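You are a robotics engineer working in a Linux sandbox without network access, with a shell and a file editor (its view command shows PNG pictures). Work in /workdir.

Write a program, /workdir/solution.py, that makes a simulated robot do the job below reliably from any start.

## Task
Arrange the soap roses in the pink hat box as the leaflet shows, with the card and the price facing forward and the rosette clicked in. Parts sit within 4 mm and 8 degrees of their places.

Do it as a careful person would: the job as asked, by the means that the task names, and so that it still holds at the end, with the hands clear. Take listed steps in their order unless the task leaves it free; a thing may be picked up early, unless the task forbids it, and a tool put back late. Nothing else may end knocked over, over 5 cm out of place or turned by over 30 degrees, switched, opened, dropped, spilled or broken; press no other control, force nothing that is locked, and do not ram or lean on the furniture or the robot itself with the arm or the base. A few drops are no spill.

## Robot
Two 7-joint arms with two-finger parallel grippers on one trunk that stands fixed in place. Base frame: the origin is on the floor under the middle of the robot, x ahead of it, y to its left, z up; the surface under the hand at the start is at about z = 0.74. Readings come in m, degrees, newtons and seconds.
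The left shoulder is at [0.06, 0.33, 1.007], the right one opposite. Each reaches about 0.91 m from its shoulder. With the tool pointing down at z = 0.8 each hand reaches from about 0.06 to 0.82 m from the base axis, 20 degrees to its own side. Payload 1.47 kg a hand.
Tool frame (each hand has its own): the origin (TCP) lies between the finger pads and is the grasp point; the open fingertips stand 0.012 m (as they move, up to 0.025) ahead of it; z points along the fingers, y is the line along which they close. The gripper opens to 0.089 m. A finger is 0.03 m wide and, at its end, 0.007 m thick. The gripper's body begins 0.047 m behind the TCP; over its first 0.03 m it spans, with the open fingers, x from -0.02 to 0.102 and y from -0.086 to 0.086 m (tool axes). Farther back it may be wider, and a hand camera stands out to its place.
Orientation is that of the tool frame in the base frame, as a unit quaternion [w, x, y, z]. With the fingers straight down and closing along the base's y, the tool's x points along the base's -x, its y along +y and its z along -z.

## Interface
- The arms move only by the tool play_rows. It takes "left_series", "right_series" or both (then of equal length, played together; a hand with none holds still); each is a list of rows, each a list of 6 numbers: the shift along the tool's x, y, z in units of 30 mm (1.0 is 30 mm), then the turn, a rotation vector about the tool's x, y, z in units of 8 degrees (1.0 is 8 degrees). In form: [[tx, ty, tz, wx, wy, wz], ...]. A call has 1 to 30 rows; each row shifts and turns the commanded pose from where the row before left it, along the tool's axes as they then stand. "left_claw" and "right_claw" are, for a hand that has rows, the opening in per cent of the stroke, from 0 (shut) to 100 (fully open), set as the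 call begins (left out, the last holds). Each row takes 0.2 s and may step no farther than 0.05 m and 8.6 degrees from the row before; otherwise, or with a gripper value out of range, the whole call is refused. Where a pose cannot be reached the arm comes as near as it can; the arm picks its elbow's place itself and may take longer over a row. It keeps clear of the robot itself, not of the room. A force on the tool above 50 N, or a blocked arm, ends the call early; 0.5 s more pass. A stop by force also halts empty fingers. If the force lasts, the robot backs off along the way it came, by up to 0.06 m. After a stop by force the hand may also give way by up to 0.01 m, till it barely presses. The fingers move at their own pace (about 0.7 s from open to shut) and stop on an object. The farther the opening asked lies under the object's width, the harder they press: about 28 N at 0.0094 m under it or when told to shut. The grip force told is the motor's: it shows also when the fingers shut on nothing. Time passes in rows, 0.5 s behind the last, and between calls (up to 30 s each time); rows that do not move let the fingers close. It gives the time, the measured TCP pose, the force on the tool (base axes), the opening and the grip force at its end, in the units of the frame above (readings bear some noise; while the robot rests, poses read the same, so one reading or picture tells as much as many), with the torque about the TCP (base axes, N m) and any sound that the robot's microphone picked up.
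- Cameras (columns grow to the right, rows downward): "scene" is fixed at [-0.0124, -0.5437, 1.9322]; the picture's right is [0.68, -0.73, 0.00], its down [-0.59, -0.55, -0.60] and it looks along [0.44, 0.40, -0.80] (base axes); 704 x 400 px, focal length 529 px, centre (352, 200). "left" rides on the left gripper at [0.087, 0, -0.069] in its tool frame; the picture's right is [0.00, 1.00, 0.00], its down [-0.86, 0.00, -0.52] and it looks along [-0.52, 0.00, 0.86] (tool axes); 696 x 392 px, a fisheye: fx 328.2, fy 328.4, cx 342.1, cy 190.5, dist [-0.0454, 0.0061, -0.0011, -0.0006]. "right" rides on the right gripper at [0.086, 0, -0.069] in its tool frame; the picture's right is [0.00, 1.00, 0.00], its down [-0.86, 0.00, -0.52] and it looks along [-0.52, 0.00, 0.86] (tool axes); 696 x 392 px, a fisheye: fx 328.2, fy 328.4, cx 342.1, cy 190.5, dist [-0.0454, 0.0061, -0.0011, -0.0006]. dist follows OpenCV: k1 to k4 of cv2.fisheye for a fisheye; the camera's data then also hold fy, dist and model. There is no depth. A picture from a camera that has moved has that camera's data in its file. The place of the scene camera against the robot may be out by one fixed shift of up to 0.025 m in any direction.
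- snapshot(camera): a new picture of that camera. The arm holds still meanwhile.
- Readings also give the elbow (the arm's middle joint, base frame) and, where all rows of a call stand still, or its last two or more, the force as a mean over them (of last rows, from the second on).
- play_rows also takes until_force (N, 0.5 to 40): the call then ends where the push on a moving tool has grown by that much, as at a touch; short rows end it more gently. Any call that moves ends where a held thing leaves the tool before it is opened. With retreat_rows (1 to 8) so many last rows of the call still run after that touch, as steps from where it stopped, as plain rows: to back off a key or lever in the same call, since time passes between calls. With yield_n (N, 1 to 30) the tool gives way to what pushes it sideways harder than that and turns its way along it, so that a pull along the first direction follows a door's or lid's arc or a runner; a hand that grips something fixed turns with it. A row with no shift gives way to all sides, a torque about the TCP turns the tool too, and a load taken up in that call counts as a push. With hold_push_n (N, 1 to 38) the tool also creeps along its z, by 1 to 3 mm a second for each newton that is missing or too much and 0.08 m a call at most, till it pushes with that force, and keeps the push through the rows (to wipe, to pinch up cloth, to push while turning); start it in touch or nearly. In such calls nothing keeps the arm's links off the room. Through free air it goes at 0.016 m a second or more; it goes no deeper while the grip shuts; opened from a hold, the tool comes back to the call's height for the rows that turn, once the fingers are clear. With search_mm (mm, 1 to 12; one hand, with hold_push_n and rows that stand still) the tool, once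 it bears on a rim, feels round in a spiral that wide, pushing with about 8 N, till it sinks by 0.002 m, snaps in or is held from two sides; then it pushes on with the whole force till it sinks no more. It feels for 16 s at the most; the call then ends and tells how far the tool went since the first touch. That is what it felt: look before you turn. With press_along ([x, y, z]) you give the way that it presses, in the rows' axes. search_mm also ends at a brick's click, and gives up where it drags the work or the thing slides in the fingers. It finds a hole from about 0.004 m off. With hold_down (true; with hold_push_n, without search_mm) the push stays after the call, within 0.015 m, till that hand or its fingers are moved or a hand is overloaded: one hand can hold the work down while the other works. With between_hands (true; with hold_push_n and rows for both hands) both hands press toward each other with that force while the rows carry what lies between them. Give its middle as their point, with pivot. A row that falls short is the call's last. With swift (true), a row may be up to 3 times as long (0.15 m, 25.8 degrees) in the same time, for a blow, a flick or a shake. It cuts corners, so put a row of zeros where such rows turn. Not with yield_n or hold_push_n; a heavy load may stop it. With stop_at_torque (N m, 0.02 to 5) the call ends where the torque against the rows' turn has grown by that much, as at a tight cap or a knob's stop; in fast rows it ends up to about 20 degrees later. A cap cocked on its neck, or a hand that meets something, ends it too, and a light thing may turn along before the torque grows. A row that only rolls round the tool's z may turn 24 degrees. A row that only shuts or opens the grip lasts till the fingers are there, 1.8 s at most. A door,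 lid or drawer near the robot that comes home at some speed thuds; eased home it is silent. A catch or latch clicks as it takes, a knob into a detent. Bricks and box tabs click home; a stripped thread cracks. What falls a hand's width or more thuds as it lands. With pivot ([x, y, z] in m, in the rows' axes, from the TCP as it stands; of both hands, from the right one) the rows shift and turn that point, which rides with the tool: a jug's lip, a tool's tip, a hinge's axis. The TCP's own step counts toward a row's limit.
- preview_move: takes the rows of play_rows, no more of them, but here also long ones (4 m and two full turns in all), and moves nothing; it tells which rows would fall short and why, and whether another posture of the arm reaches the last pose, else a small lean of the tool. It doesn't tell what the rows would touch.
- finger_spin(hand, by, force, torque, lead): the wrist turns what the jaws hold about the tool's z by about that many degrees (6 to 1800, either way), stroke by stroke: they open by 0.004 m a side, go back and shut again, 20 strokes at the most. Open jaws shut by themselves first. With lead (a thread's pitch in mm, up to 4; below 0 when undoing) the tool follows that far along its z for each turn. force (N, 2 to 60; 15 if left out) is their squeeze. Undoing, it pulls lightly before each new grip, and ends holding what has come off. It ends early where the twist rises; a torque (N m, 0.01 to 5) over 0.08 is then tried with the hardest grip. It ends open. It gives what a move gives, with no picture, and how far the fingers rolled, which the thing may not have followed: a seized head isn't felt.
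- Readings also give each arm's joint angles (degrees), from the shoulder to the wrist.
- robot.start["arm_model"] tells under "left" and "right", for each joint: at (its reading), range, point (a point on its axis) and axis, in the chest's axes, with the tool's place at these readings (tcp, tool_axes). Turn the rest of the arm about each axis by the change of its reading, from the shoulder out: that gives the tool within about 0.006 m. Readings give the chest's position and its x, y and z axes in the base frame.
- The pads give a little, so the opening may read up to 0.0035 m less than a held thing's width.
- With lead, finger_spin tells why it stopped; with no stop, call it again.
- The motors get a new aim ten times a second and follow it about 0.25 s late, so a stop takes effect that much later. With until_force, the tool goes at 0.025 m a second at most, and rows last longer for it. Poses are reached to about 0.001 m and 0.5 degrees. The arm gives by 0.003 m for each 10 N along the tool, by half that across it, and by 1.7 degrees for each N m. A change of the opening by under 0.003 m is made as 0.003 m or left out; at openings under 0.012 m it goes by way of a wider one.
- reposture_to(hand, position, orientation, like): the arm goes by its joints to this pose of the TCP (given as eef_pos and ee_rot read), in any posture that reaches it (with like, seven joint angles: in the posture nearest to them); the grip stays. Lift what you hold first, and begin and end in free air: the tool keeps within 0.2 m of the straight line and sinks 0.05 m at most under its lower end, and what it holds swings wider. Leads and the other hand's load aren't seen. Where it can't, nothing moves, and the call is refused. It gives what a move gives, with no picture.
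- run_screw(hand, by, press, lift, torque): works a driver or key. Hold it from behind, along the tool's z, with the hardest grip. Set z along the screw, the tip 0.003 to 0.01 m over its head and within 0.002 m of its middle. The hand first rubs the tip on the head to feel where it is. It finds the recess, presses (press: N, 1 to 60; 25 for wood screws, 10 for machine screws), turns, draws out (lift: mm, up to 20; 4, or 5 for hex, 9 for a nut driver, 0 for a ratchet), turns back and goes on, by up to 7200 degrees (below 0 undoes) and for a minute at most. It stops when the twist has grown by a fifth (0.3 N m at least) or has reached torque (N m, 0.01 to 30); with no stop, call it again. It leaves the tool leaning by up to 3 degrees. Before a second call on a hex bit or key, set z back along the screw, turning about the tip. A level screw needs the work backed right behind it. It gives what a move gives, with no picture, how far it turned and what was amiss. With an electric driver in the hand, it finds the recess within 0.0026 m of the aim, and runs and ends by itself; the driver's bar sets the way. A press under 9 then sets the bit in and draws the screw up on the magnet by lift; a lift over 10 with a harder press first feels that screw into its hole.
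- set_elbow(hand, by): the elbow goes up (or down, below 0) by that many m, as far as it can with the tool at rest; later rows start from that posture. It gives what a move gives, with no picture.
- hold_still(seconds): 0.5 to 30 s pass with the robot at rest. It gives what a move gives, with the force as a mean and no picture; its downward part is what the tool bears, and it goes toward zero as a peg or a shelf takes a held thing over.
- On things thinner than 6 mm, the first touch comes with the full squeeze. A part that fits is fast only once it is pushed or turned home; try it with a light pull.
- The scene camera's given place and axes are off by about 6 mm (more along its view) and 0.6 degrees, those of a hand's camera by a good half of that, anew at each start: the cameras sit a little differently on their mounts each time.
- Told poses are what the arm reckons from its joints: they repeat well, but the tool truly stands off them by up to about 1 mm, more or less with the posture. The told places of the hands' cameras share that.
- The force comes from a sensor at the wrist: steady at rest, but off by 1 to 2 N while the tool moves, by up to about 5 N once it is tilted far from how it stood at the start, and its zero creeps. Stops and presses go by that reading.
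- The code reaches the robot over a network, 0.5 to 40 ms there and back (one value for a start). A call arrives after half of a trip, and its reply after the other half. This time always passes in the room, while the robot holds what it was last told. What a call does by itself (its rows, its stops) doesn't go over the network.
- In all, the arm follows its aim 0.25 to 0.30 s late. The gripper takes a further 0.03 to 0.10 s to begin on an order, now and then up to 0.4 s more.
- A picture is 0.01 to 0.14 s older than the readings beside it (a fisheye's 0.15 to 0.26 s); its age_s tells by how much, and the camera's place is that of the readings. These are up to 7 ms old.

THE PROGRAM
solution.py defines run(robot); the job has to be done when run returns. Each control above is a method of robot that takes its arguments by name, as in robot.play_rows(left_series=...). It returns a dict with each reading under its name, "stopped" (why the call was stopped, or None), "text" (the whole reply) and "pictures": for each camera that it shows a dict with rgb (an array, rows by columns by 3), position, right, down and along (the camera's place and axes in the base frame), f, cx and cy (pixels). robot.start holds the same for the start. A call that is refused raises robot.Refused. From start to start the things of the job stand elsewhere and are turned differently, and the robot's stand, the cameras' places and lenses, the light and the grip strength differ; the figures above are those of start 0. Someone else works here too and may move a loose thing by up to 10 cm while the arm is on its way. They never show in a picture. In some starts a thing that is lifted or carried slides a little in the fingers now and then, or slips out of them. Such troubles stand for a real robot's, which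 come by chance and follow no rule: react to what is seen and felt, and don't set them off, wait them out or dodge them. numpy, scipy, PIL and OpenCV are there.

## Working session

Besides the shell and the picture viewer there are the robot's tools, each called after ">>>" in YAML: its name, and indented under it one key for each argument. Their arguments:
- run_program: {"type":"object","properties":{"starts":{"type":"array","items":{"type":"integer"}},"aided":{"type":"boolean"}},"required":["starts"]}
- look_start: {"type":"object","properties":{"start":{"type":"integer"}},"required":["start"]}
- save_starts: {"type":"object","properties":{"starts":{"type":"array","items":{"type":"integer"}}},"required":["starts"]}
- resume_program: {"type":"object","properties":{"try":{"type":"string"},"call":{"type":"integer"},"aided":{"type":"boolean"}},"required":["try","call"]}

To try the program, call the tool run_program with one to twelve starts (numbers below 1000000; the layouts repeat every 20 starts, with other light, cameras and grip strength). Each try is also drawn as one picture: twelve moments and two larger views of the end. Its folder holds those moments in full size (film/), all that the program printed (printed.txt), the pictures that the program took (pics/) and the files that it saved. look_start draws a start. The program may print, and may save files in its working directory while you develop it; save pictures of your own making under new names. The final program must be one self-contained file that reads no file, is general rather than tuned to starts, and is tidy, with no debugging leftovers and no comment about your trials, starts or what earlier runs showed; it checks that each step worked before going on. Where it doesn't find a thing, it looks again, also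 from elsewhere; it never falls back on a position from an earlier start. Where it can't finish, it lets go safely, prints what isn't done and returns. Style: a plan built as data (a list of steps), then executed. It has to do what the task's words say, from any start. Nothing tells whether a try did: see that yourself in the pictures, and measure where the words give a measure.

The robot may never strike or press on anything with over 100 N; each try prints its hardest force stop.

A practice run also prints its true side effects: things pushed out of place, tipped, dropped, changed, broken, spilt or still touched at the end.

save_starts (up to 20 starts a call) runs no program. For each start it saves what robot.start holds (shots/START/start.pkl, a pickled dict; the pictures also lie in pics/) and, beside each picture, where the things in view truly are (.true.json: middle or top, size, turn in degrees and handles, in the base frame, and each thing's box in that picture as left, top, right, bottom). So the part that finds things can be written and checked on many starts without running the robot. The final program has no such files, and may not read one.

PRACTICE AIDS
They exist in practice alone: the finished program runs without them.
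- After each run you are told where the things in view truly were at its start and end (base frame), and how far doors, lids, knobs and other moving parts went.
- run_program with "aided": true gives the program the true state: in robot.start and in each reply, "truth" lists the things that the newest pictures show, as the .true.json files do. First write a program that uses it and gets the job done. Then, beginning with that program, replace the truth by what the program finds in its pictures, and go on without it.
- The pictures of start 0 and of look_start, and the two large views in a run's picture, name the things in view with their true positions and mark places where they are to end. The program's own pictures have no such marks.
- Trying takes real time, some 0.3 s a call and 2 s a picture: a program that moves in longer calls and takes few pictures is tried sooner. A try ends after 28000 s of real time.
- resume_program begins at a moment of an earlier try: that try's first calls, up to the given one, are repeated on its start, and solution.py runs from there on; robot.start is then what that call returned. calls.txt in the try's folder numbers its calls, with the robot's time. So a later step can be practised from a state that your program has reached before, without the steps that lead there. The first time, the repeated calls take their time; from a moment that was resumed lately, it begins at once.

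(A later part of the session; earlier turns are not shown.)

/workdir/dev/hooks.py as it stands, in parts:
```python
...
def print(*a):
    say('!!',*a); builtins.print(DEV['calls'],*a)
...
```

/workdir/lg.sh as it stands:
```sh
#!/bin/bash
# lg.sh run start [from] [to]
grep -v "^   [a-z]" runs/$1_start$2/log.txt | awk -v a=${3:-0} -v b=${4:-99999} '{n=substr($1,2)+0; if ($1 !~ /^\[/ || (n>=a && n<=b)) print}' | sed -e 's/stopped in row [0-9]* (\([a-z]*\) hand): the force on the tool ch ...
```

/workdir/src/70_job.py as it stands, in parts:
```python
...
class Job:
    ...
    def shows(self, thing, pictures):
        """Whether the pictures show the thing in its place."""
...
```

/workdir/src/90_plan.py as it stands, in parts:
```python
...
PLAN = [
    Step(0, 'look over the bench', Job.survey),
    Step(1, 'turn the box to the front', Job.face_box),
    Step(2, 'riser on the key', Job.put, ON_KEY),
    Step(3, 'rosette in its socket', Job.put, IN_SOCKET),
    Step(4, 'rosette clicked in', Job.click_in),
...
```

View /workdir/v/a.png

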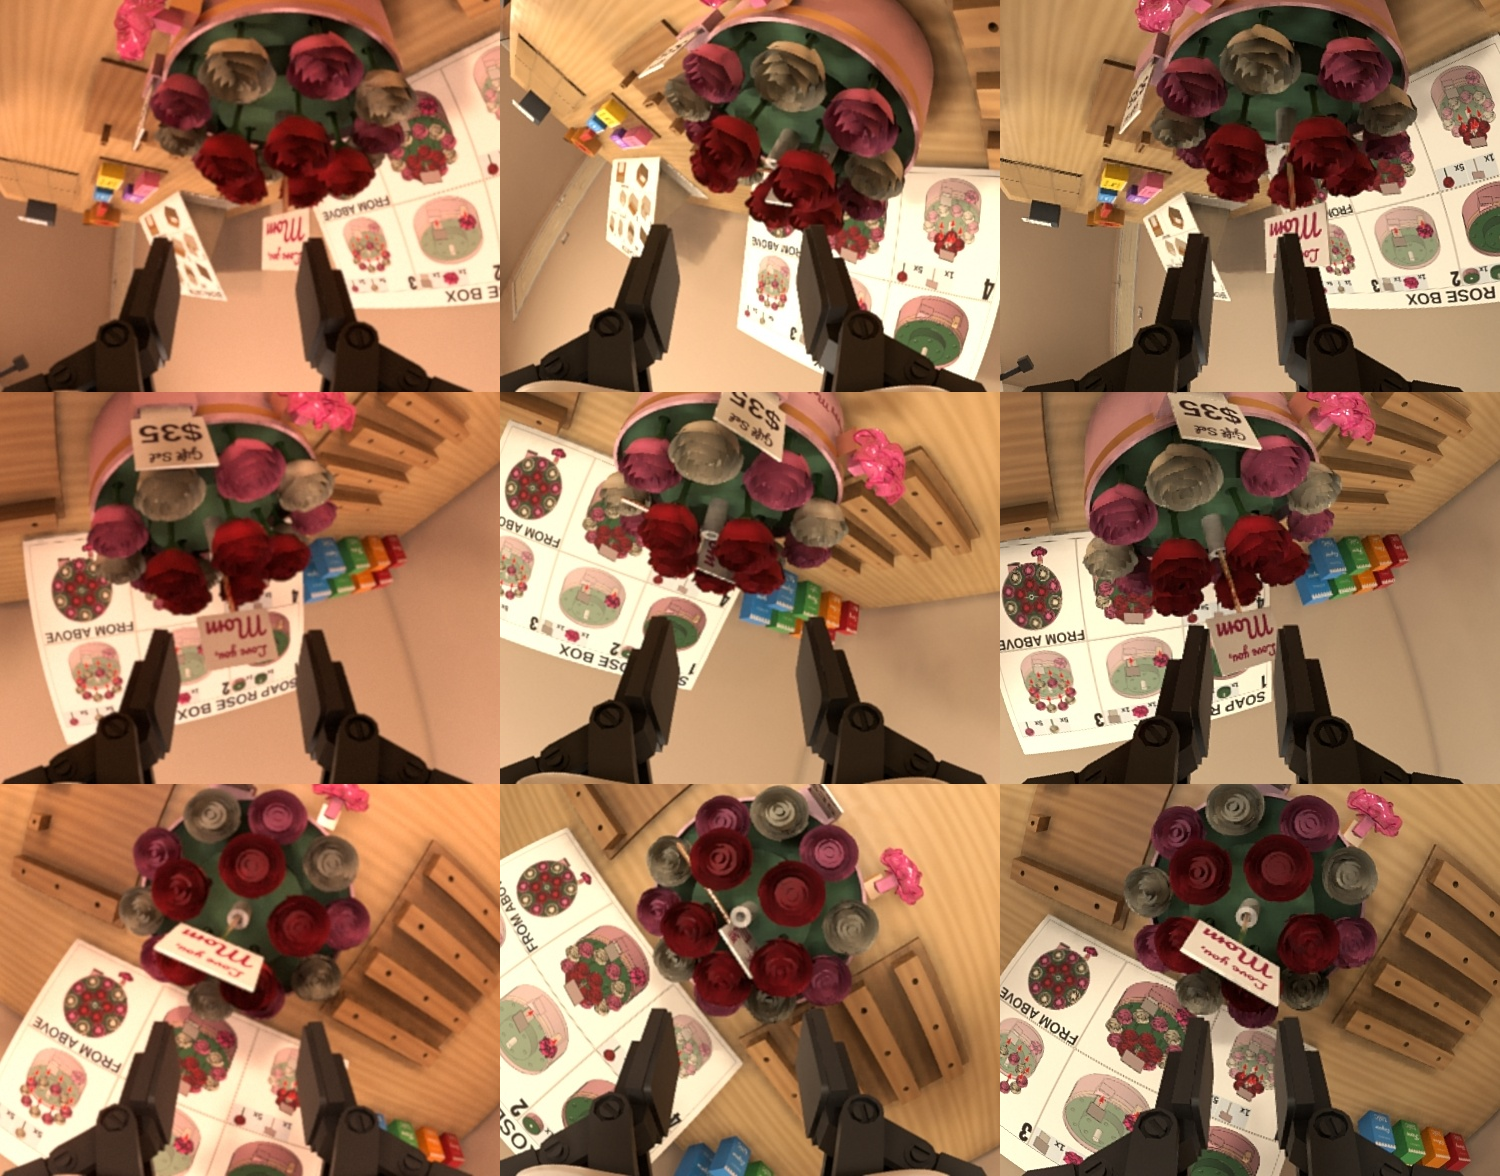

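```bash
cd /workdir; for s in 70 72 73; do echo == $s; awk '/PLAN card/{f=1} f' runs/026_start$s/log.txt | cut -c1-250 | head -30; done
```

```text
== 70
[1400 2020s 2712r] PLAN card  [0. 0.] (array([ 0.6275, -0.2825,  0.845 ]), 'up', 'right', 'faces', 0.016, np.float64(1.3))
[1413 2036s 2724r]   fit fit_1413_72.jpg white at [ 0.627  -0.2832  0.8444] moved [ 0.5 -0.7  0.6] [-2.5 -1.2 -0.2] match [[0.81, 0.78, 0.89]] true-est pink soap rose [-31.  219.2 -17.4]
[1416 2041s 2728r]   claw right 0.0 0.002
[1417 2043s 2730r]   slide right None to [ 0.6264 -0.2905  0.9196] short 2.6 ang 0.3
[1426 2055s 2746r]   box (1, 0) [ 0.2 -0.2 -0.1] 0.00
[1426 2055s 2746r]   fit fit_1426_73.jpg white at [0.6158 0.0132 1.034 ] moved [-0.7 -0.3  0.8] [-0.7 -0.3 -0.1] match [[0.81]] true-est red soap rose [  -9.8  -39.2 -173. ]
[1428 2064s 2767r]   slide right 6 to [0.6141 0.009  0.9758] short 0.5 ang 0.1
[1429 2069s 2791r]   stop: play_rows stopped in row 19 (right hand): the force on the tool changed by as much as was asked; the commanded pose now lies on the row's line, as far along as the tool got None [0.7, -2.1, -0.3] [-0.5, 0.5, 0.9]
[1429 2069s 2791r]   slide right 5.0 to [0.6141 0.009  0.9578] short 4.2 ang 0.2
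[1429 2069s 2791r]   feel True f [-0.5  0.5  0.9] h 1.1
[1437 2076s 2802r]   box (1, 0) [-0.8  1.9  0. ] 0.02
[1437 2076s 2802r]   fit fit_1437_74.jpg white at [0.6165 0.0109 0.9388] moved [-1.9 -5.5 -3.8] [ 0.  0. -0.] match [[0.81, 0.81]] true-est red soap rose [-10.5 -36.9 -77.8]
[1437 2076s 2802r]   shows card 2 True [0.6144 0.0163 0.935 ]
[1453 2098s 2818r]   fit fit_1453_75.jpg satin at [0.5082 0.0455 0.8221] moved [-0.2 -4.7 -0.1] [-0.4  2.   3.7] match [[0.93, 0.95, 0.9]] true-est cream soap rose [39.8 11.5  4.9]
[1453 2098s 2818r] AUDIT rosette off [ 0.4 -4.7  0.1] deg [-0.4  2.   3.7]
[1453 2098s 2818r]   fit fit_1453_76.jpg white at [ 0.518  -0.0406  0.8544] moved [-0.6 -4.9 -3.4] [-0.2  1.  -2.5] match [[0.81, 0.87, 0.5]] true-est cream soap rose [ 36.    3.6 -27.4]
[1453 2098s 2818r] AUDIT price off [ 0.9 -4.8  3.4] deg [-0.2  1.  -2.5]
[1453 2098s 2818r]   fit fit_1453_77.jpg white at [ 0.6055 -0.0076  0.957 ] moved [ 10.  -23.4 -22. ] [24.5 10.  20.2] match [[0.98, 0.89, 0.82]] true-est red soap rose [  0.5 -18.4 -96. ]
[1453 2098s 2818r] AUDIT card off [ -8.8 -23.9  22. ] deg [24.5 10.  20.2]
[1453 2098s 2818r] AUDIT box az -177 [('pink hat box', [0.609, 0.014, 0.781], -86.0, 0), ('green foam riser', [0.615, 0.015, 0.839], -14.0, 0)]
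[1456 2104s 2822r] !! end: sim 2104 s, real 2822 s, of it robot 2559 s
== 72
[1141 1632s 2284r] PLAN card  [0. 0.] (array([ 0.6275, -0.2325,  0.845 ]), 'up', 'right', 'faces', 0.016, np.float64(1.3))
[1154 1647s 2297r]   fit fit_1154_66.jpg white at [ 0.6264 -0.2342  0.844 ] moved [ 1.1 -1.7  1. ] [-2.  -1.1 -0.9] match [[0.77, 0.79, 0.89]] true-est cream soap rose [-13.4 255.2 -17. ]
[1157 1652s 2301r]   claw right 0.0 0.002
[1167 1665s 2322r]   box (1, 0) [0.1 0.5 0. ] 0.00
[1167 1665s 2322r]   fit fit_1167_67.jpg white at [0.5898 0.0966 1.0301] moved [-0.6  3.1  4.8] [-2.2 -0.3 -0. ] match [[0.8]] true-est red soap rose [  28.2  -20.6 -169.1]
[1169 1672s 2340r]   stop: play_rows stopped in row 16 (right hand): the force on the tool changed by as much as was asked; the commanded pose now lies on the row's line, as far along as the tool got None [0.5, 0.0, 0.3] [0.1, -0.4, 0.2]
[1169 1672s 2340r]   slide right 6 to [0.5873 0.0857 0.9805] short 7.9 ang 0.2
[1170 1673s 2343r]   feel False f [ 0.7 -0.3 -0.3] h 36.7
[1172 1678s 2362r]   slide right 6 to [0.5899 0.0857 0.9805] short 0.2 ang 0.4
[1173 1682s 2387r]   slide right 5.0 to [0.5899 0.0857 0.9625] short 0.3 ang 0.4
[1173 1682s 2387r]   feel True f [ 0.2 -2.1  0.2] h -3.0
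[1182 1692s 2399r]   box (0, 0) [0. 0. 0.] 0.00
[1182 1692s 2400r]   box (0, 0) [0. 0. 0.] 0.00
[1182 1692s 2400r]   box (0, 0) [0. 0. 0.] 0.00
[1182 1692s 2400r]   box (0, 0) [0. 0. 0.] 0.00
[1182 1692s 2400r]   TRACK False [0.5888 0.0941 0.81  ] 176.8
[1182 1692s 2400r]   fit fit_1182_68.jpg white at [0.5848 0.0936 0.9315] moved [ 4.1 -0.8  3.5] [ 0.  0. -0.] match [[0.56, 0.54]] true-est red soap rose [ -9.8 -33.6 -70.5]
[1182 1692s 2400r]   shows card 2 True [0.5889 0.0941 0.935 ]
[1198 1714s 2416r]   fit fit_1198_69.jpg satin at [0.4876 0.1401 0.8231] moved [-1.2  0.6 -1.1] [-1.9  1.8 -0.2] match [[0.5, 0.94, 0.94]] true-est cream soap rose [40.4  7.9  3.9]
[1198 1714s 2416r] AUDIT rosette off [1.2 0.5 1.1] deg [-1.9  1.8 -0.2]
[1198 1714s 2416r]   fit fit_1198_70.jpg white at [0.4857 0.0549 0.8531] moved [ 0.7  1.8 -2.1] [-3.4 -4.4 -2.5] match [[0.95, 0.86, 0.9]] true-est cream soap rose [ 38.3  -3.9 -26.1]
[1198 1714s 2416r] AUDIT price off [-0.6  1.8  2.1] deg [-3.4 -4.4 -2.5]
[1198 1714s 2416r]   fit fit_1198_71.jpg white at [0.5717 0.1223 0.949 ] moved [ 19.  27. -14.] [-0.  10.1  7. ] match [[1.0, 0.99, 0.67]] true-est red soap rose [  9.3  15.7 -88. ]
[1198 1714s 2417r] AUDIT card off [-17.2  28.2  14. ] deg [-0.  10.1  7. ]
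[1198 1714s 2417r] AUDIT box az 177 [('pink hat box', [0.584, 0.097, 0.781], -92.0, 0), ('green foam riser', [0.591, 0.098, 0.839], 124.0, 0)]
[1200 1719s 2419r] !! end: sim 1719 s, real 2419 s, of it robot 2231 s
== 73
[935 1352s 1962r] PLAN card  [0. 0.] (array([ 0.6275, -0.285 ,  0.845 ]), 'up', 'right', 'faces', 0.016, np.float64(1.2))
[946 1364s 1972r]   fit fit_0946_64.jpg white at [ 0.6246 -0.285   0.8443] moved [ 2.9 -0.   0.7] [-2.8 -1.8  0.2] match [[0.83, 0.81, 0.96]] true-est cream soap rose [  0.4 225.  -17.3]
[949 1368s 1976r]   claw right 0.0 0.0019
[960 1382s 1995r]   box (1, 0) [ 0.5 -0.4  0. ] 0.00
[960 1382s 1995r]   fit fit_0960_65.jpg white at [0.6093 0.0176 1.0348] moved [-0.3 -0.1  0.2] [-0.1 -0.2  0. ] match [[0.85]] true-est red soap rose [  29.7  -27.6 -173.8]
[962 1390s 2013r]   slide right 6 to [0.6088 0.0127 0.9754] short 0.4 ang 0.5
[963 1394s 2037r]   slide right 5.0 to [0.6088 0.0127 0.9574] short 3.3 ang 0.4
[963 1394s 2037r]   feel True f [-0.3 -0.8  5.1] h 0.2
[971 1403s 2057r]   box (3, 0) [0.8 0.2 0.2] 0.24
[971 1403s 2057r]   fit fit_0971_66.jpg white at [0.6121 0.0218 0.9386] moved [-1.4  3.7 -3.4] [0. 0. 0.] match [[0.82, 0.82]] true-est red soap rose [ 33.9  18.2 -77.6]
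[971 1403s 2057r]   shows card 2 True [0.6102 0.0184 0.9352]
[987 1423s 2073r]   fit fit_0987_67.jpg satin at [0.512  0.073  0.8234] moved [ 0.3  0.3 -1.2] [-0.9  1.1  0.6] match [[0.94, 0.9, 0.94]] true-est cream soap rose [40.   2.   3.6]
[987 1423s 2073r] AUDIT rosette off [-0.2  0.3  1.2] deg [-0.9  1.1  0.6]
[987 1423s 2073r]   fit fit_0987_68.jpg white at [0.6123 0.0229 0.9345] moved [-1.5  4.8  0.7] [3.4 9.4 5.2] match [[0.88, 0.8, 0.81]] true-est red soap rose [ 33.7  17.1 -73.5]
[987 1423s 2073r] AUDIT card off [ 2.1  4.5 -0.7] deg [3.4 9.4 5.2]
[987 1423s 2073r]   fit fit_0987_69.jpg white at [ 0.5009 -0.0142  0.8514] moved [ 3.6 -1.3 -0.2] [-1.2 -3.4 -1.5] match [[0.94, 0.92, 0.5]] true-est cream soap rose [ 40.1  -4.8 -24.4]
[987 1423s 2073r] AUDIT price off [-3.8 -0.8  0.2] deg [-1.2 -3.4 -1.5]
[987 1423s 2073r] AUDIT box az 172 [('pink hat box', [0.604, 0.021, 0.781], -98.0, 0), ('green foam riser', [0.61, 0.019, 0.839], -98.0, 0)]
[990 1428s 2077r] !! end: sim 1428 s, real 2077 s, of it robot 1920 s
```

```bash
cd /workdir; python - <<'E'
import cv2,numpy as np
ims=[cv2.imread(f'runs/026_start{s}/audit.jpg') for s in (75,76,77,78,80,82)]
top=[im[784:1176,40:460] for im in ims]; mid=[im[392:784,40:460] for im in ims]
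a=np.vstack([np.hstack(top[:3]),np.hstack(mid[:3]),np.hstack(top[3:]),np.hstack(mid[3:])])
cv2.imwrite('v/a.png',a)
ims=[cv2.imread(f'runs/026_start73/{n}.jpg') for n in ('fit_0946_64','fit_0960_65','fit_0971_66')]
h=max(i.shape[0] for i in ims)
cv2.imwrite('v/b.png',np.hstack([np.pad(i,((0,h-i.shape[0]),(0,0),(0,0))) for i in ims]))
E
ls runs/026_start73/pics | tail -20; tail -60 runs/026_start73/calls.txt | cut -c1-150 | head -40
```

```text
931_left.json
931_left.png
936_right.json
936_right.png
944_right.json
944_right.png
950_left.json
950_left.png
954_left.json
954_left.png
964_right.json
964_right.png
980_left.json
980_left.png
985_left.json
985_left.png
989_right.json
989_right.png
997_right.json
997_right.png
931 1348.4 s play_rows
932 1349.3 s play_rows
933 1350.5 s play_rows
934 1351.5 s hold_still
935 1351.5 s snapshot
936 1353.8 s reposture_to
937 1355.4 s reposture_to
938 1356.4 s hold_still
939 1356.4 s snapshot
940 1358.5 s reposture_to
941 1359.5 s hold_still
942 1359.5 s snapshot
943 1361.4 s reposture_to
944 1362.5 s play_rows
945 1363.5 s hold_still
946 1363.5 s snapshot
947 1364.4 s play_rows
948 1367.2 s play_rows
949 1368.1 s play_rows
950 1369.0 s play_rows
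951 1370.5 s reposture_to
952 1372.3 s reposture_to
953 1374.6 s reposture_to
954 1375.9 s reposture_to
955 1376.9 s hold_still
956 1376.9 s snapshot
957 1378.3 s reposture_to
958 1380.5 s reposture_to
959 1381.5 s hold_still
960 1381.5 s snapshot
961 1385.5 s play_rows
962 1390.0 s play_rows
963 1394.4 s play_rows
964 1396.3 s play_rows
965 1397.5 s play_rows
966 1399.1 s reposture_to
967 1400.1 s hold_still
968 1400.1 s snapshot
969 1401.6 s reposture_to
970 1402.6 s hold_still
```

View /workdir/v/a.png

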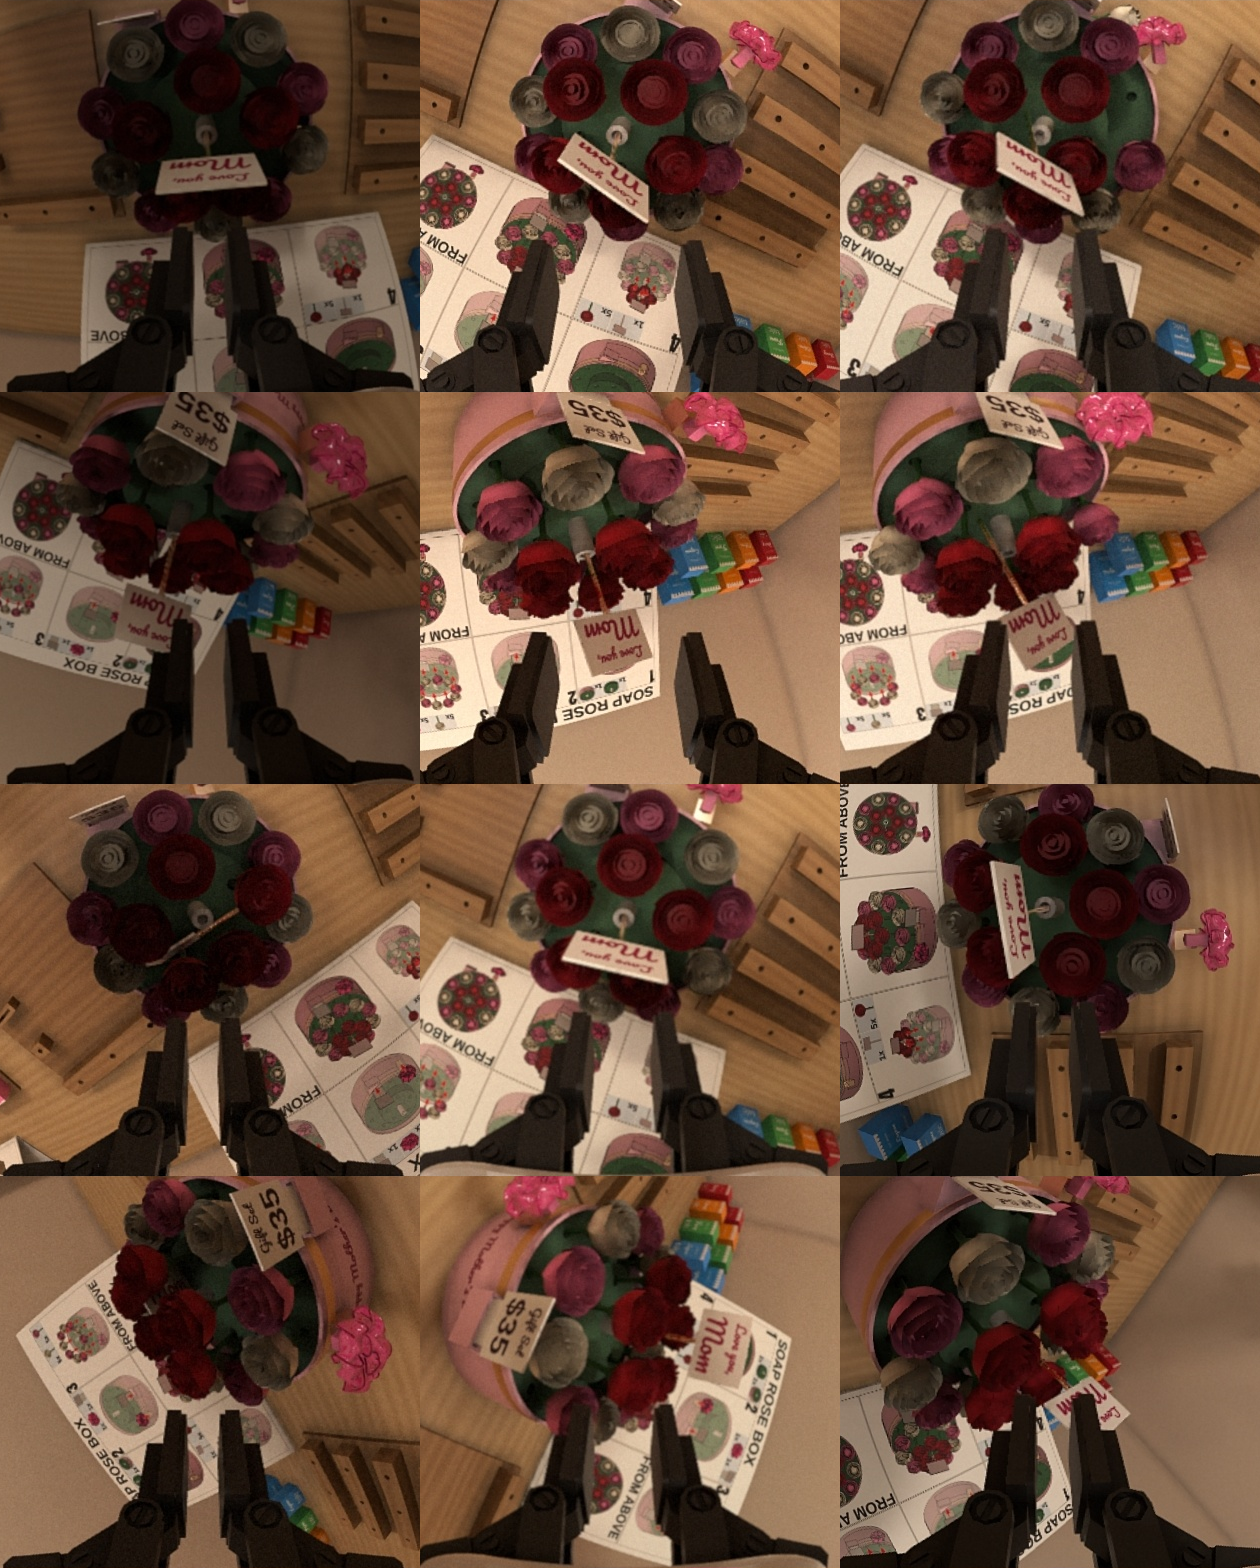

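View /workdir/v/b.png

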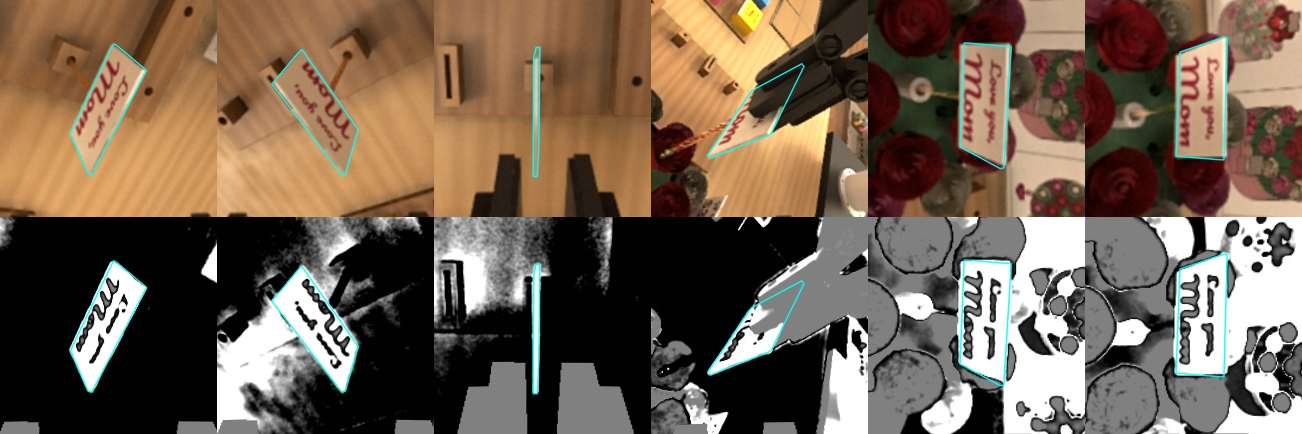

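```bash
cd /workdir; python - <<'E'
import cv2,numpy as np
c={70:(238,915),72:(240,915),73:(246,913),75:(245,915),76:(237,915),77:(243,915),78:(242,915),80:(243,915),82:(245,905)}
out=[]
for s,(x,y) in c.items():
    im=cv2.imread(f'runs/026_start{s}/audit.jpg')[y-40:y+50,x-45:x+45]
    im=np.clip(im.astype(float)*(220/np.percentile(im,98)),0,255).astype(np.uint8)
    im=cv2.resize(im,None,fx=4,fy=4,interpolation=cv2.INTER_CUBIC); cv2.putText(im,str(s),(5,25),0,.8,(0,255,255),2); out.append(im)
cv2.imwrite('v/a.png',np.vstack([np.hstack(out[k:k+3]) for k in (0,3,6)]))
E
for s in 75 76 77 78 80 82; do echo == $s; awk '/PLAN card/{f=1} /AUDIT/{f=0} f' runs/026_start$s/log.txt | grep -E "feel|fit|box|slide" | cut -c1-170 | head -16; done
```

```text
== 75
[1122 1583s 2195r]   fit fit_1122_68.jpg white at [ 0.6242 -0.2849  0.8438] moved [ 0.8 -2.4  1.2] [-1.5 -1.2 -0.1] match [[0.83, 0.8, 0.88]] true-est cream soap rose [ -
[1136 1601s 2217r]   box (1, 0) [ 0.6 -0.7 -0.2] -0.00
[1136 1601s 2217r]   fit fit_1136_69.jpg white at [ 0.592  -0.0025  1.0354] moved [-0.4  1.  -0.1] [-1.2 -0.2 -0.1] match [[0.82]] true-est red soap rose [ -40.     0.5 -
[1138 1609s 2238r]   slide right 6 to [ 0.5918 -0.0049  0.9764] short 0.8 ang 0.2
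[1139 1613s 2264r]   slide right 5.0 to [ 0.5918 -0.0049  0.9584] short 2.4 ang 0.2
[1139 1613s 2264r]   feel True f [1.3 1.9 2.2] h -0.7
[1147 1621s 2278r]   box (2, 0) [-1.7 -0.4  0.7] -0.04
[1147 1621s 2278r]   fit fit_1147_70.jpg white at [ 0.5906 -0.0054  0.938 ] moved [-0.3 -1.  -2.3] [ 0.  0. -0.] match [[0.84, 0.84]] true-est red soap rose [-38.6   3.4 
[1159 1635s 2291r]   fit fit_1159_71.jpg satin at [0.4867 0.0318 0.8228] moved [-1.2 -3.6 -0.1] [-0.3  2.  -2.1] match [[0.95, 0.94, 0.5]] true-est cream soap rose [39.3 
== 76
[1040 1510s 2136r]   fit fit_1040_65.jpg white at [ 0.6426 -0.3024  0.8441] moved [-0.1  0.1  0.9] [-2.6 -1.  -0.5] match [[0.82, 0.78, 0.93]] true-est cream soap rose [ 
[1053 1527s 2155r]   box (1, 0) [-0.8 -0.8  0. ] -0.00
[1053 1527s 2155r]   fit fit_1053_66.jpg white at [0.6316 0.0666 1.0357] moved [ 0.2  1.  -1. ] [-0.3 -0.1 -0. ] match [[0.82]] true-est red soap rose [  -5.6   38.4 -174
[1055 1535s 2175r]   slide right 6 to [0.6291 0.0575 0.9746] short 0.9 ang 0.3
[1056 1539s 2196r]   slide right 5.0 to [0.6291 0.0575 0.9566] short 5.3 ang 0.5
[1056 1539s 2196r]   feel True f [0.  0.  1.2] h 2.2
[1058 1541s 2202r]   slide right None to [0.63   0.0582 1.0218] short 2.2 ang 0.1
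[1064 1547s 2207r]   box (1, 0) [-0.  -0.2 -0. ] -0.00
[1064 1547s 2207r]   fit fit_1064_67.jpg white at [0.6307 0.0684 0.9366] moved [ 1.1  3.5 -1.6] [ 0.  0. -0.] match [[0.82, 0.79]] true-est red soap rose [ -5.7  35.6 -75
[1080 1567s 2222r]   fit fit_1080_68.jpg satin at [0.5394 0.1299 0.8236] moved [-0.   0.6 -1.6] [-1.9  1.6 -0.3] match [[0.95, 0.92, 0.96]] true-est cream soap rose [42.6
== 77
[1247 1765s 2520r]   fit fit_1247_62.jpg white at [ 0.6133 -0.334   0.8443] moved [ 1.7 -1.5  0.7] [-3.7 -2.  -0.1] match [[0.86, 0.8, 0.95]] true-est cream soap rose [ 2
[1248 1766s 2520r]   slide right None to [ 0.6106 -0.3596  0.9213] short 2.2 ang 0.1
[1261 1784s 2541r]   box (1, 0) [-0.1  0.6 -0. ] -0.01
[1261 1784s 2542r]   fit fit_1261_63.jpg white at [0.63   0.0307 1.0363] moved [ 0.6  4.8 -1.1] [-2.  0. -0.] match [[0.84]] true-est red soap rose [ -39.     5.3 -175.3]
[1263 1791s 2558r]   slide right 6 to [0.627  0.0157 0.975 ] short 1.3 ang 0.2
[1264 1796s 2583r]   slide right 5.0 to [0.627  0.0157 0.957 ] short 1.8 ang 0.2
[1264 1796s 2583r]   feel True f [-1.2  0.3  3.3] h -1.3
[1272 1804s 2594r]   box (2, 0) [ 0.7  1.2 -0. ] -0.04
[1272 1804s 2594r]   fit fit_1272_64.jpg white at [0.6295 0.0347 0.9362] moved [ 2.2  6.5 -1.3] [ 0.  0. -0.] match [[0.83, 0.78]] true-est red soap rose [-38.5   1.3 -75
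[1288 1824s 2611r]   fit fit_1288_65.jpg satin at [0.5393 0.0912 0.8246] moved [-1.8  0.3 -2.7] [ -9.    2.9 -46.5] match [[0.92, 0.96, 0.95]] true-est pink soap rose [ 1
== 78
[1131 1596s 2222r]   fit fit_1131_65.jpg white at [ 0.6251 -0.3754  0.8447] moved [  2.4 -40.4   0.3] [ 1.5 -0.1 -5.1] match [[0.79, 0.7, 0.75]] true-est cream soap rose 
[1145 1615s 2248r]   box (2, 0) [ 0.6 -0.3 -0. ] 0.15
[1145 1615s 2248r]   fit fit_1145_66.jpg white at [ 0.5837 -0.1084  1.0346] moved [-0.1 -0.5 -0.4] [ 0.4 -0.1  0. ] match [[0.8]] true-est red soap rose [  33.3    8.4 -1
[1147 1624s 2274r]   slide right 6 to [ 0.5847 -0.1071  0.9758] short 0.7 ang 0.6
[1148 1628s 2299r]   slide right 5.0 to [ 0.5847 -0.1071  0.9578] short 1.1 ang 0.5
[1148 1628s 2299r]   feel True f [-0.4  1.8  2.5] h -2.3
[1156 1636s 2314r]   box (2, 0) [ 1.2 -2.7  0.2] -0.18
[1156 1636s 2314r]   fit fit_1156_67.jpg white at [ 0.5774 -0.1074  0.9314] moved [8.7 0.9 3.8] [ 0.  0. -0.] match [[0.66, 0.28]] true-est red soap rose [-32.4   7.4 -70
[1168 1648s 2326r]   fit fit_1168_68.jpg satin at [ 0.497  -0.0413  0.822 ] moved [0.2 1.1 0.1] [ 4.   1.8 -1.7] match [[0.95, 0.95, 0.5]] true-est cream soap rose [39.  
== 80
[992 1421s 1998r]   fit fit_0992_64.jpg white at [ 0.6344 -0.2821  0.8448] moved [0.6 0.4 0.2] [-2.2 -1.3  0.2] match [[0.81, 0.79, 0.89]] true-est pink soap rose [-27.4 
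[1005 1439s 2021r]   box (1, 0) [1.  0.3 0. ] 0.00
[1005 1439s 2021r]   fit fit_1005_65.jpg white at [0.6181 0.0378 1.0335] moved [-0.3 -0.9  1.3] [-1.4 -0.2  0.1] match [[0.8]] true-est red soap rose [  36.9  -16.8 -172.
[1007 1447s 2038r]   slide right 6 to [0.6191 0.0335 0.9769] short 0.7 ang 0.4
[1008 1451s 2056r]   slide right 5.0 to [0.6191 0.0335 0.9589] short 4.1 ang 0.4
[1008 1451s 2056r]   feel True f [-0.3  0.2  0.2] h 1.1
[1016 1460s 2069r]   box (1, 0) [ 1.  -0.5  0. ] -0.01
[1016 1460s 2069r]   fit fit_1016_66.jpg white at [0.6178 0.0422 0.9379] moved [ 0.9  4.4 -2.9] [0. 0. 0.] match [[0.82, 0.82]] true-est red soap rose [-20.8  30.8 -76.9]
[1031 1480s 2087r]   fit fit_1031_67.jpg satin at [0.5102 0.0605 0.8211] moved [-1.6  2.4  0.9] [-2.   4.5  2.9] match [[0.95, 0.93, 0.87]] true-est cream soap rose [36.8
== 82
[992 1394s 2009r]   fit fit_0992_64.jpg white at [ 0.6251 -0.3351  0.8438] moved [-0.1 -2.6  1.2] [-1.8 -0.9  0.1] match [[0.87, 0.81, 0.9]] true-est cream soap rose [  8
[1005 1411s 2032r]   box (1, 0) [ 0.  -0.8 -0. ] -0.00
[1005 1411s 2032r]   fit fit_1005_65.jpg white at [ 0.6027 -0.0187  1.0348] moved [-0.4  1.6  0.1] [-1.4 -0.2 -0.1] match [[0.84]] true-est red soap rose [ -16.7   35.7 -
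[1007 1419s 2051r]   slide right 6 to [ 0.6028 -0.0219  0.9764] short 0.9 ang 0.4
[1008 1424s 2078r]   slide right 5.0 to [ 0.6028 -0.0219  0.9584] short 3.5 ang 0.5
[1008 1424s 2078r]   feel True f [0.  0.2 1. ] h 0.2
[1016 1431s 2089r]   box (0, 0) [ 0.  0. -0.] 0.00
[1016 1431s 2090r]   box (0, 0) [ 0.  0. -0.] 0.00
[1016 1431s 2090r]   box (0, 0) [ 0.  0. -0.] 0.00
[1016 1431s 2090r]   box (0, 0) [ 0.  0. -0.] 0.00
[1016 1431s 2090r]   fit fit_1016_66.jpg white at [ 0.5996 -0.0186  0.937 ] moved [ 2.7  2.5 -2. ] [ 0.  0. -0.] match [[0.83, 0.83]] true-est red soap rose [-36.6  -2.4 
[1030 1448s 2102r]   fit fit_1030_67.jpg satin at [0.4959 0.011  0.8225] moved [ 0.5 -3.8 -0.5] [-3.   2.4  2.2] match [[0.92, 0.86, 0.95]] true-est cream soap rose [40.1
```

View /workdir/v/a.png

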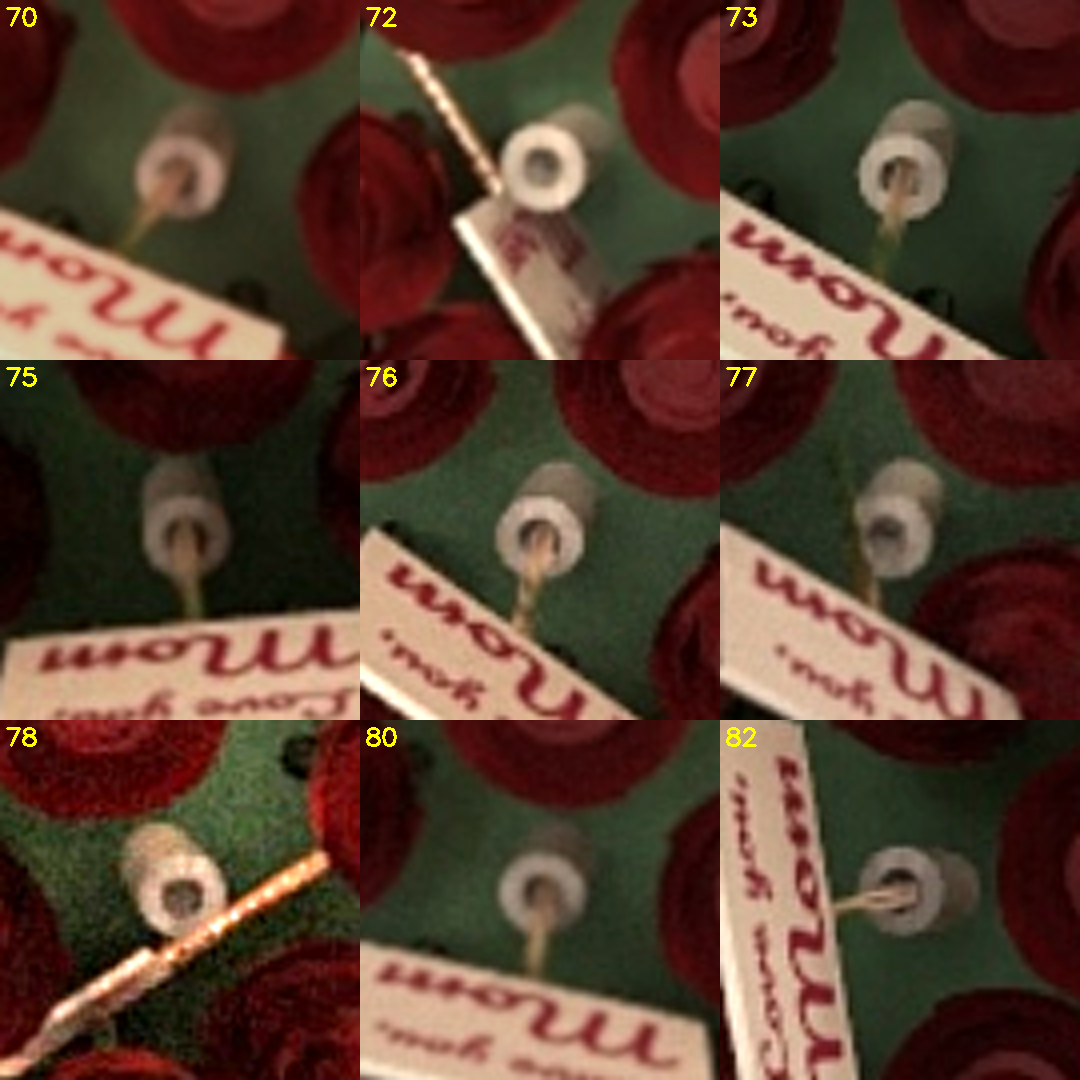

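```bash
cd /workdir
for d in runs/02[3-6]_start*; do n=$(grep -c "slipped" $d/log.txt); p=$(grep -c "^.*PLAN" $d/log.txt); echo -n "${d#runs/}:$n/$p  "; done; echo; grep -h "slipped" runs/02[0-6]_start*/log.txt | sed 's/.*: the/the/' | sort | uniq -c; ./lg.sh 026 79 200 260 | cut -c1-200 | head -40
```

```text
023_start52:0/25  023_start53:0/21  023_start54:1/30  023_start56:0/23  024_start0:0/0  025_start60:0/0  025_start61:0/0  025_start63:0/4  025_start64:0/3  025_start67:0/3  025_start69:0/0  026_start70:5/27  026_start71:0/0  026_start72:1/20  026_start73:0/19  026_start74:0/0  026_start75:1/21  026_start76:0/19  026_start77:3/21  026_start78:0/20  026_start79:3/31  026_start80:1/20  026_start82:0/20  
      3 the cream rose slipped out of the fingers
      5 the pink rose slipped out of the fingers
      1 the price slipped out of the fingers
      7 the red rose slipped out of the fingers
[215 292s 448r] fit fit_0215_6.jpg white at [ 0.5454 -0.2637 0.8043] moved [-0.4 -1.2 0.7] [ 0.3 -2.1 3.7] match [[0.94, 0.84, 0.91]] true-est pink soap rose [-138.4 -130.3 -45.3]
[218 297s 454r] claw right 0.0 0.0017
[219 298s 457r] stop: play_rows stopped in row 2 (right hand): the held thing left the tool; the commanded pose is now the measured one None [0.2, 0.3, 0.1] [0.2, 0.3, 0.1]
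[219 298s 457r] !! price in its pocket: the price slipped out of the fingers
[258 336s 521r] box (32, 0) [ 0.1 0.1 -0.1] -0.06
[258 336s 521r] TRACK True [0.6249 0.0504 0.809 ] 177.9
[258 336s 535r] STOCK 
[258 336s 535r] !! price in its pocket: it is not in sight
```

```bash
cd /workdir; for s in 70 72 75 77 79 80; do echo == $s; grep -B3 "slipped" runs/026_start$s/log.txt | grep -v "fit fit\|^--\|box (" | cut -c1-130; done; ls runs/026_start79/pics | head -80 | tr '\n' ' '
```

```text
== 70
[701 1017s 1450r]   claw left 0.0 0.0047
[703 1020s 1455r]   stop: reposture_to stopped (left hand): the held thing left the tool; the commanded pose is now the measured o
[703 1020s 1455r] !! cream rose in outer hole 2: the cream rose slipped out of the fingers
[917 1335s 1897r]   claw left 0.0 0.0047
[918 1336s 1899r]   stop: play_rows stopped in row 3 (left hand): the held thing left the tool; the commanded pose is now the meas
[918 1336s 1899r] !! pink rose in outer hole 5: the pink rose slipped out of the fingers
[1149 1678s 2301r]   claw right 0.0 0.0047
[1150 1680s 2302r]   stop: play_rows stopped in row 2 (right hand): the held thing left the tool; the commanded pose is now the me
[1150 1680s 2302r] !! red rose in inner hole 2: the red rose slipped out of the fingers
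[1253 1828s 2482r]   claw right 0.0 0.0047
[1255 1831s 2486r]   stop: reposture_to stopped (right hand): the held thing left the tool; the commanded pose is now the measured
[1255 1831s 2486r] !! red rose in inner hole 2: the red rose slipped out of the fingers
[1306 1890s 2547r]   claw right 0.0 0.0047
[1307 1891s 2548r]   stop: play_rows stopped in row 3 (right hand): the held thing left the tool; the commanded pose is now the me
[1307 1891s 2548r] !! red rose in inner hole 2: the red rose slipped out of the fingers
== 72
[708 1002s 1419r]   claw right 0.033 0.0393
[713 1011s 1431r]   stop: reposture_to stopped (right hand): the held thing left the tool; the commanded pose is now the measured 
[713 1011s 1431r] !! cream rose in outer hole 2: the cream rose slipped out of the fingers
== 75
[952 1353s 1911r]   claw right 0.033 0.0396
[957 1360s 1918r]   stop: reposture_to stopped (right hand): the held thing left the tool; the commanded pose is now the measured 
[957 1360s 1918r] !! red rose in inner hole 1: the red rose slipped out of the fingers
== 77
[482 674s 1019r]   claw right 0.033 0.0395
[487 680s 1027r]   stop: reposture_to stopped (right hand): the held thing left the tool; the commanded pose is now the measured o
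[487 680s 1027r] !! pink rose in outer hole 3: the pink rose slipped out of the fingers
[539 749s 1127r]   claw right 0.0 0.0047
[541 753s 1132r]   stop: reposture_to stopped (right hand): the held thing left the tool; the commanded pose is now the measured o
[541 753s 1132r] !! cream rose in outer hole 10: the cream rose slipped out of the fingers
[1147 1627s 2354r]   claw left 0.0 0.0047
[1149 1631s 2358r]   stop: reposture_to stopped (left hand): the held thing left the tool; the commanded pose is now the measured 
[1149 1631s 2358r] !! red rose in inner hole 1: the red rose slipped out of the fingers
== 79
[218 297s 454r]   claw right 0.0 0.0017
[219 298s 457r]   stop: play_rows stopped in row 2 (right hand): the held thing left the tool; the commanded pose is now the measu
[219 298s 457r] !! price in its pocket: the price slipped out of the fingers
[1628 2295s 2918r]   claw right 0.0 0.0048
[1629 2296s 2920r]   stop: play_rows stopped in row 2 (right hand): the held thing left the tool; the commanded pose is now the me
[1629 2296s 2920r] !! red rose in inner hole 1: the red rose slipped out of the fingers
[2207 3040s 3629r] !! red rose in inner hole 5: the box is not in sight
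[2207 3040s 3629r] SETDOWN left red rose
[2210 3045s 3633r]   stop: reposture_to stopped (left hand): the held thing left the tool; the commanded pose is now the measured 
[2210 3045s 3633r] !! red rose in inner hole 2: the red rose slipped out of the fingers
== 80
[682 979s 1312r]   claw right 0.0 0.0043
[684 983s 1318r]   stop: reposture_to stopped (right hand): the held thing left the tool; the commanded pose is now the measured o
[684 983s 1318r] !! pink rose in outer hole 1: the pink rose slipped out of the fingers
000_left.json 000_left.png 000_right.json 000_right.png 000_scene.json 000_scene.png 011_left.json 011_left.png 014_left.json 014_left.png 018_left.json 018_left.png 021_left.json 021_left.png 025_left.json 025_left.png 028_left.json 028_left.png 034_right.json 034_right.png 037_right.json 037_right.png 041_right.json 041_right.png 044_right.json 044_right.png 048_right.json 048_right.png 051_right.json 051_right.png 055_right.json 055_right.png 060_right.json 060_right.png 067_right.json 067_right.png 072_right.json 072_right.png 077_right.json 077_right.png 084_left.json 084_left.png 089_left.json 089_left.png 096_left.json 096_left.png 1003_right.json 1003_right.png 100_left.json 100_left.png 1013_right.json 1013_right.png 1018_left.json 1018_left.png 1026_left.json 1026_left.png 1032_right.json 1032_right.png 1036_right.json 1036_right.png 1047_left.json 1047_left.png 105_left.json 105_left.png 1062_right.json 1062_right.png 1070_right.json 1070_right.png 1075_left.json 1075_left.png 1082_right.json 1082_right.png 1085_right.json 1085_right.png 1088_right.json 1088_right.png 1091_right.json 1091_right.png 1094_right.json 1094_right.png 
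```

```bash
cd /workdir; ls runs/026_start79/pics/2[1-6][0-9]_*.png | tr '\n' ' '; python - <<'E'
import cv2,numpy as np,glob
fs=sorted(glob.glob('runs/026_start79/pics/2[0-6][0-9]_right.png'))
print(fs)
ims=[cv2.imread(f) for f in fs[-6:]]
cv2.imwrite('v/a.png',np.vstack([np.hstack(ims[k:k+2]) for k in (0,2,4)]))
E
```

```text
runs/026_start79/pics/212_left.png runs/026_start79/pics/218_left.png runs/026_start79/pics/227_left.png runs/026_start79/pics/230_left.png runs/026_start79/pics/239_right.png runs/026_start79/pics/243_right.png runs/026_start79/pics/248_right.png runs/026_start79/pics/257_left.png runs/026_start79/pics/261_left.png runs/026_start79/pics/264_left.png runs/026_start79/pics/267_left.png ['runs/026_start79/pics/239_right.png', 'runs/026_start79/pics/243_right.png', 'runs/026_start79/pics/248_right.png']Traceback (most recent call last):
  File "<stdin>", line 5, in <module>
    return _nx.concatenate(arrs, 1, dtype=dtype, casting=casting)
           ~~~~~~~~~~~~~~~^^^^^^^^^^^^^^^^^^^^^^^^^^^^^^^^^^^^^^^
ValueError: need at least one array to concatenate
```

View /workdir/v/a.png

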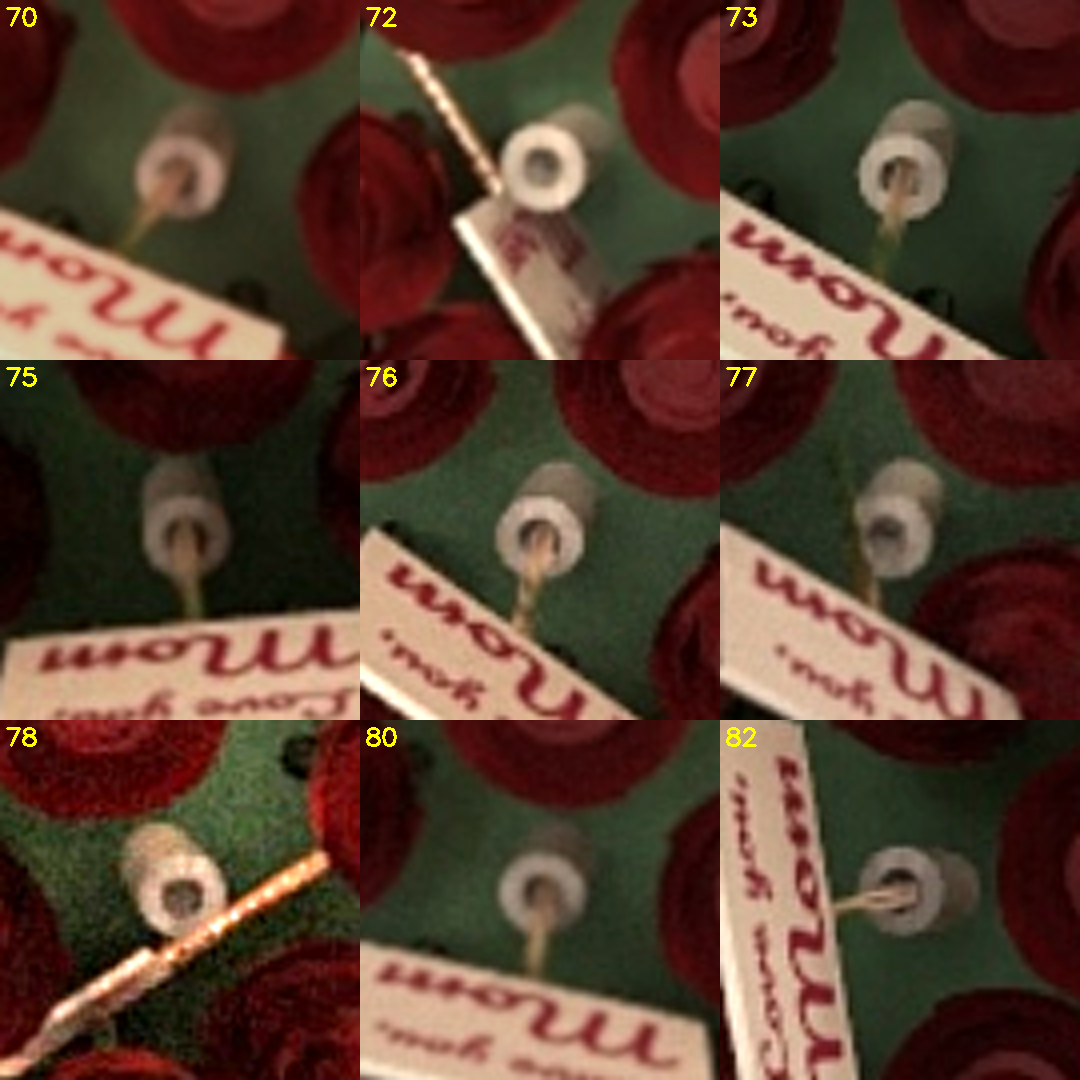

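```bash
cd /workdir; ls runs/026_start79/pics/2[0-9][0-9]_right.png runs/026_start79/pics/3[0-4][0-9]_right.png | tr '\n' ' '; python - <<'E'
import cv2,numpy as np,glob
fs=sorted(glob.glob('runs/026_start79/pics/2[7-9][0-9]_right.png'))[:6]
print(fs)
ims=[cv2.imread(f) for f in fs]
ims+= [ims[0]*0]*(6-len(ims))
cv2.imwrite('v/a.png',np.vstack([np.hstack(ims[k:k+2]) for k in (0,2,4)]))
E
```

```text
runs/026_start79/pics/239_right.png runs/026_start79/pics/243_right.png runs/026_start79/pics/248_right.png runs/026_start79/pics/277_right.png runs/026_start79/pics/281_right.png runs/026_start79/pics/284_right.png runs/026_start79/pics/287_right.png runs/026_start79/pics/290_right.png runs/026_start79/pics/293_right.png runs/026_start79/pics/318_right.png runs/026_start79/pics/321_right.png runs/026_start79/pics/324_right.png runs/026_start79/pics/327_right.png runs/026_start79/pics/330_right.png runs/026_start79/pics/333_right.png ['runs/026_start79/pics/277_right.png', 'runs/026_start79/pics/281_right.png', 'runs/026_start79/pics/284_right.png', 'runs/026_start79/pics/287_right.png', 'runs/026_start79/pics/290_right.png', 'runs/026_start79/pics/293_right.png']
```

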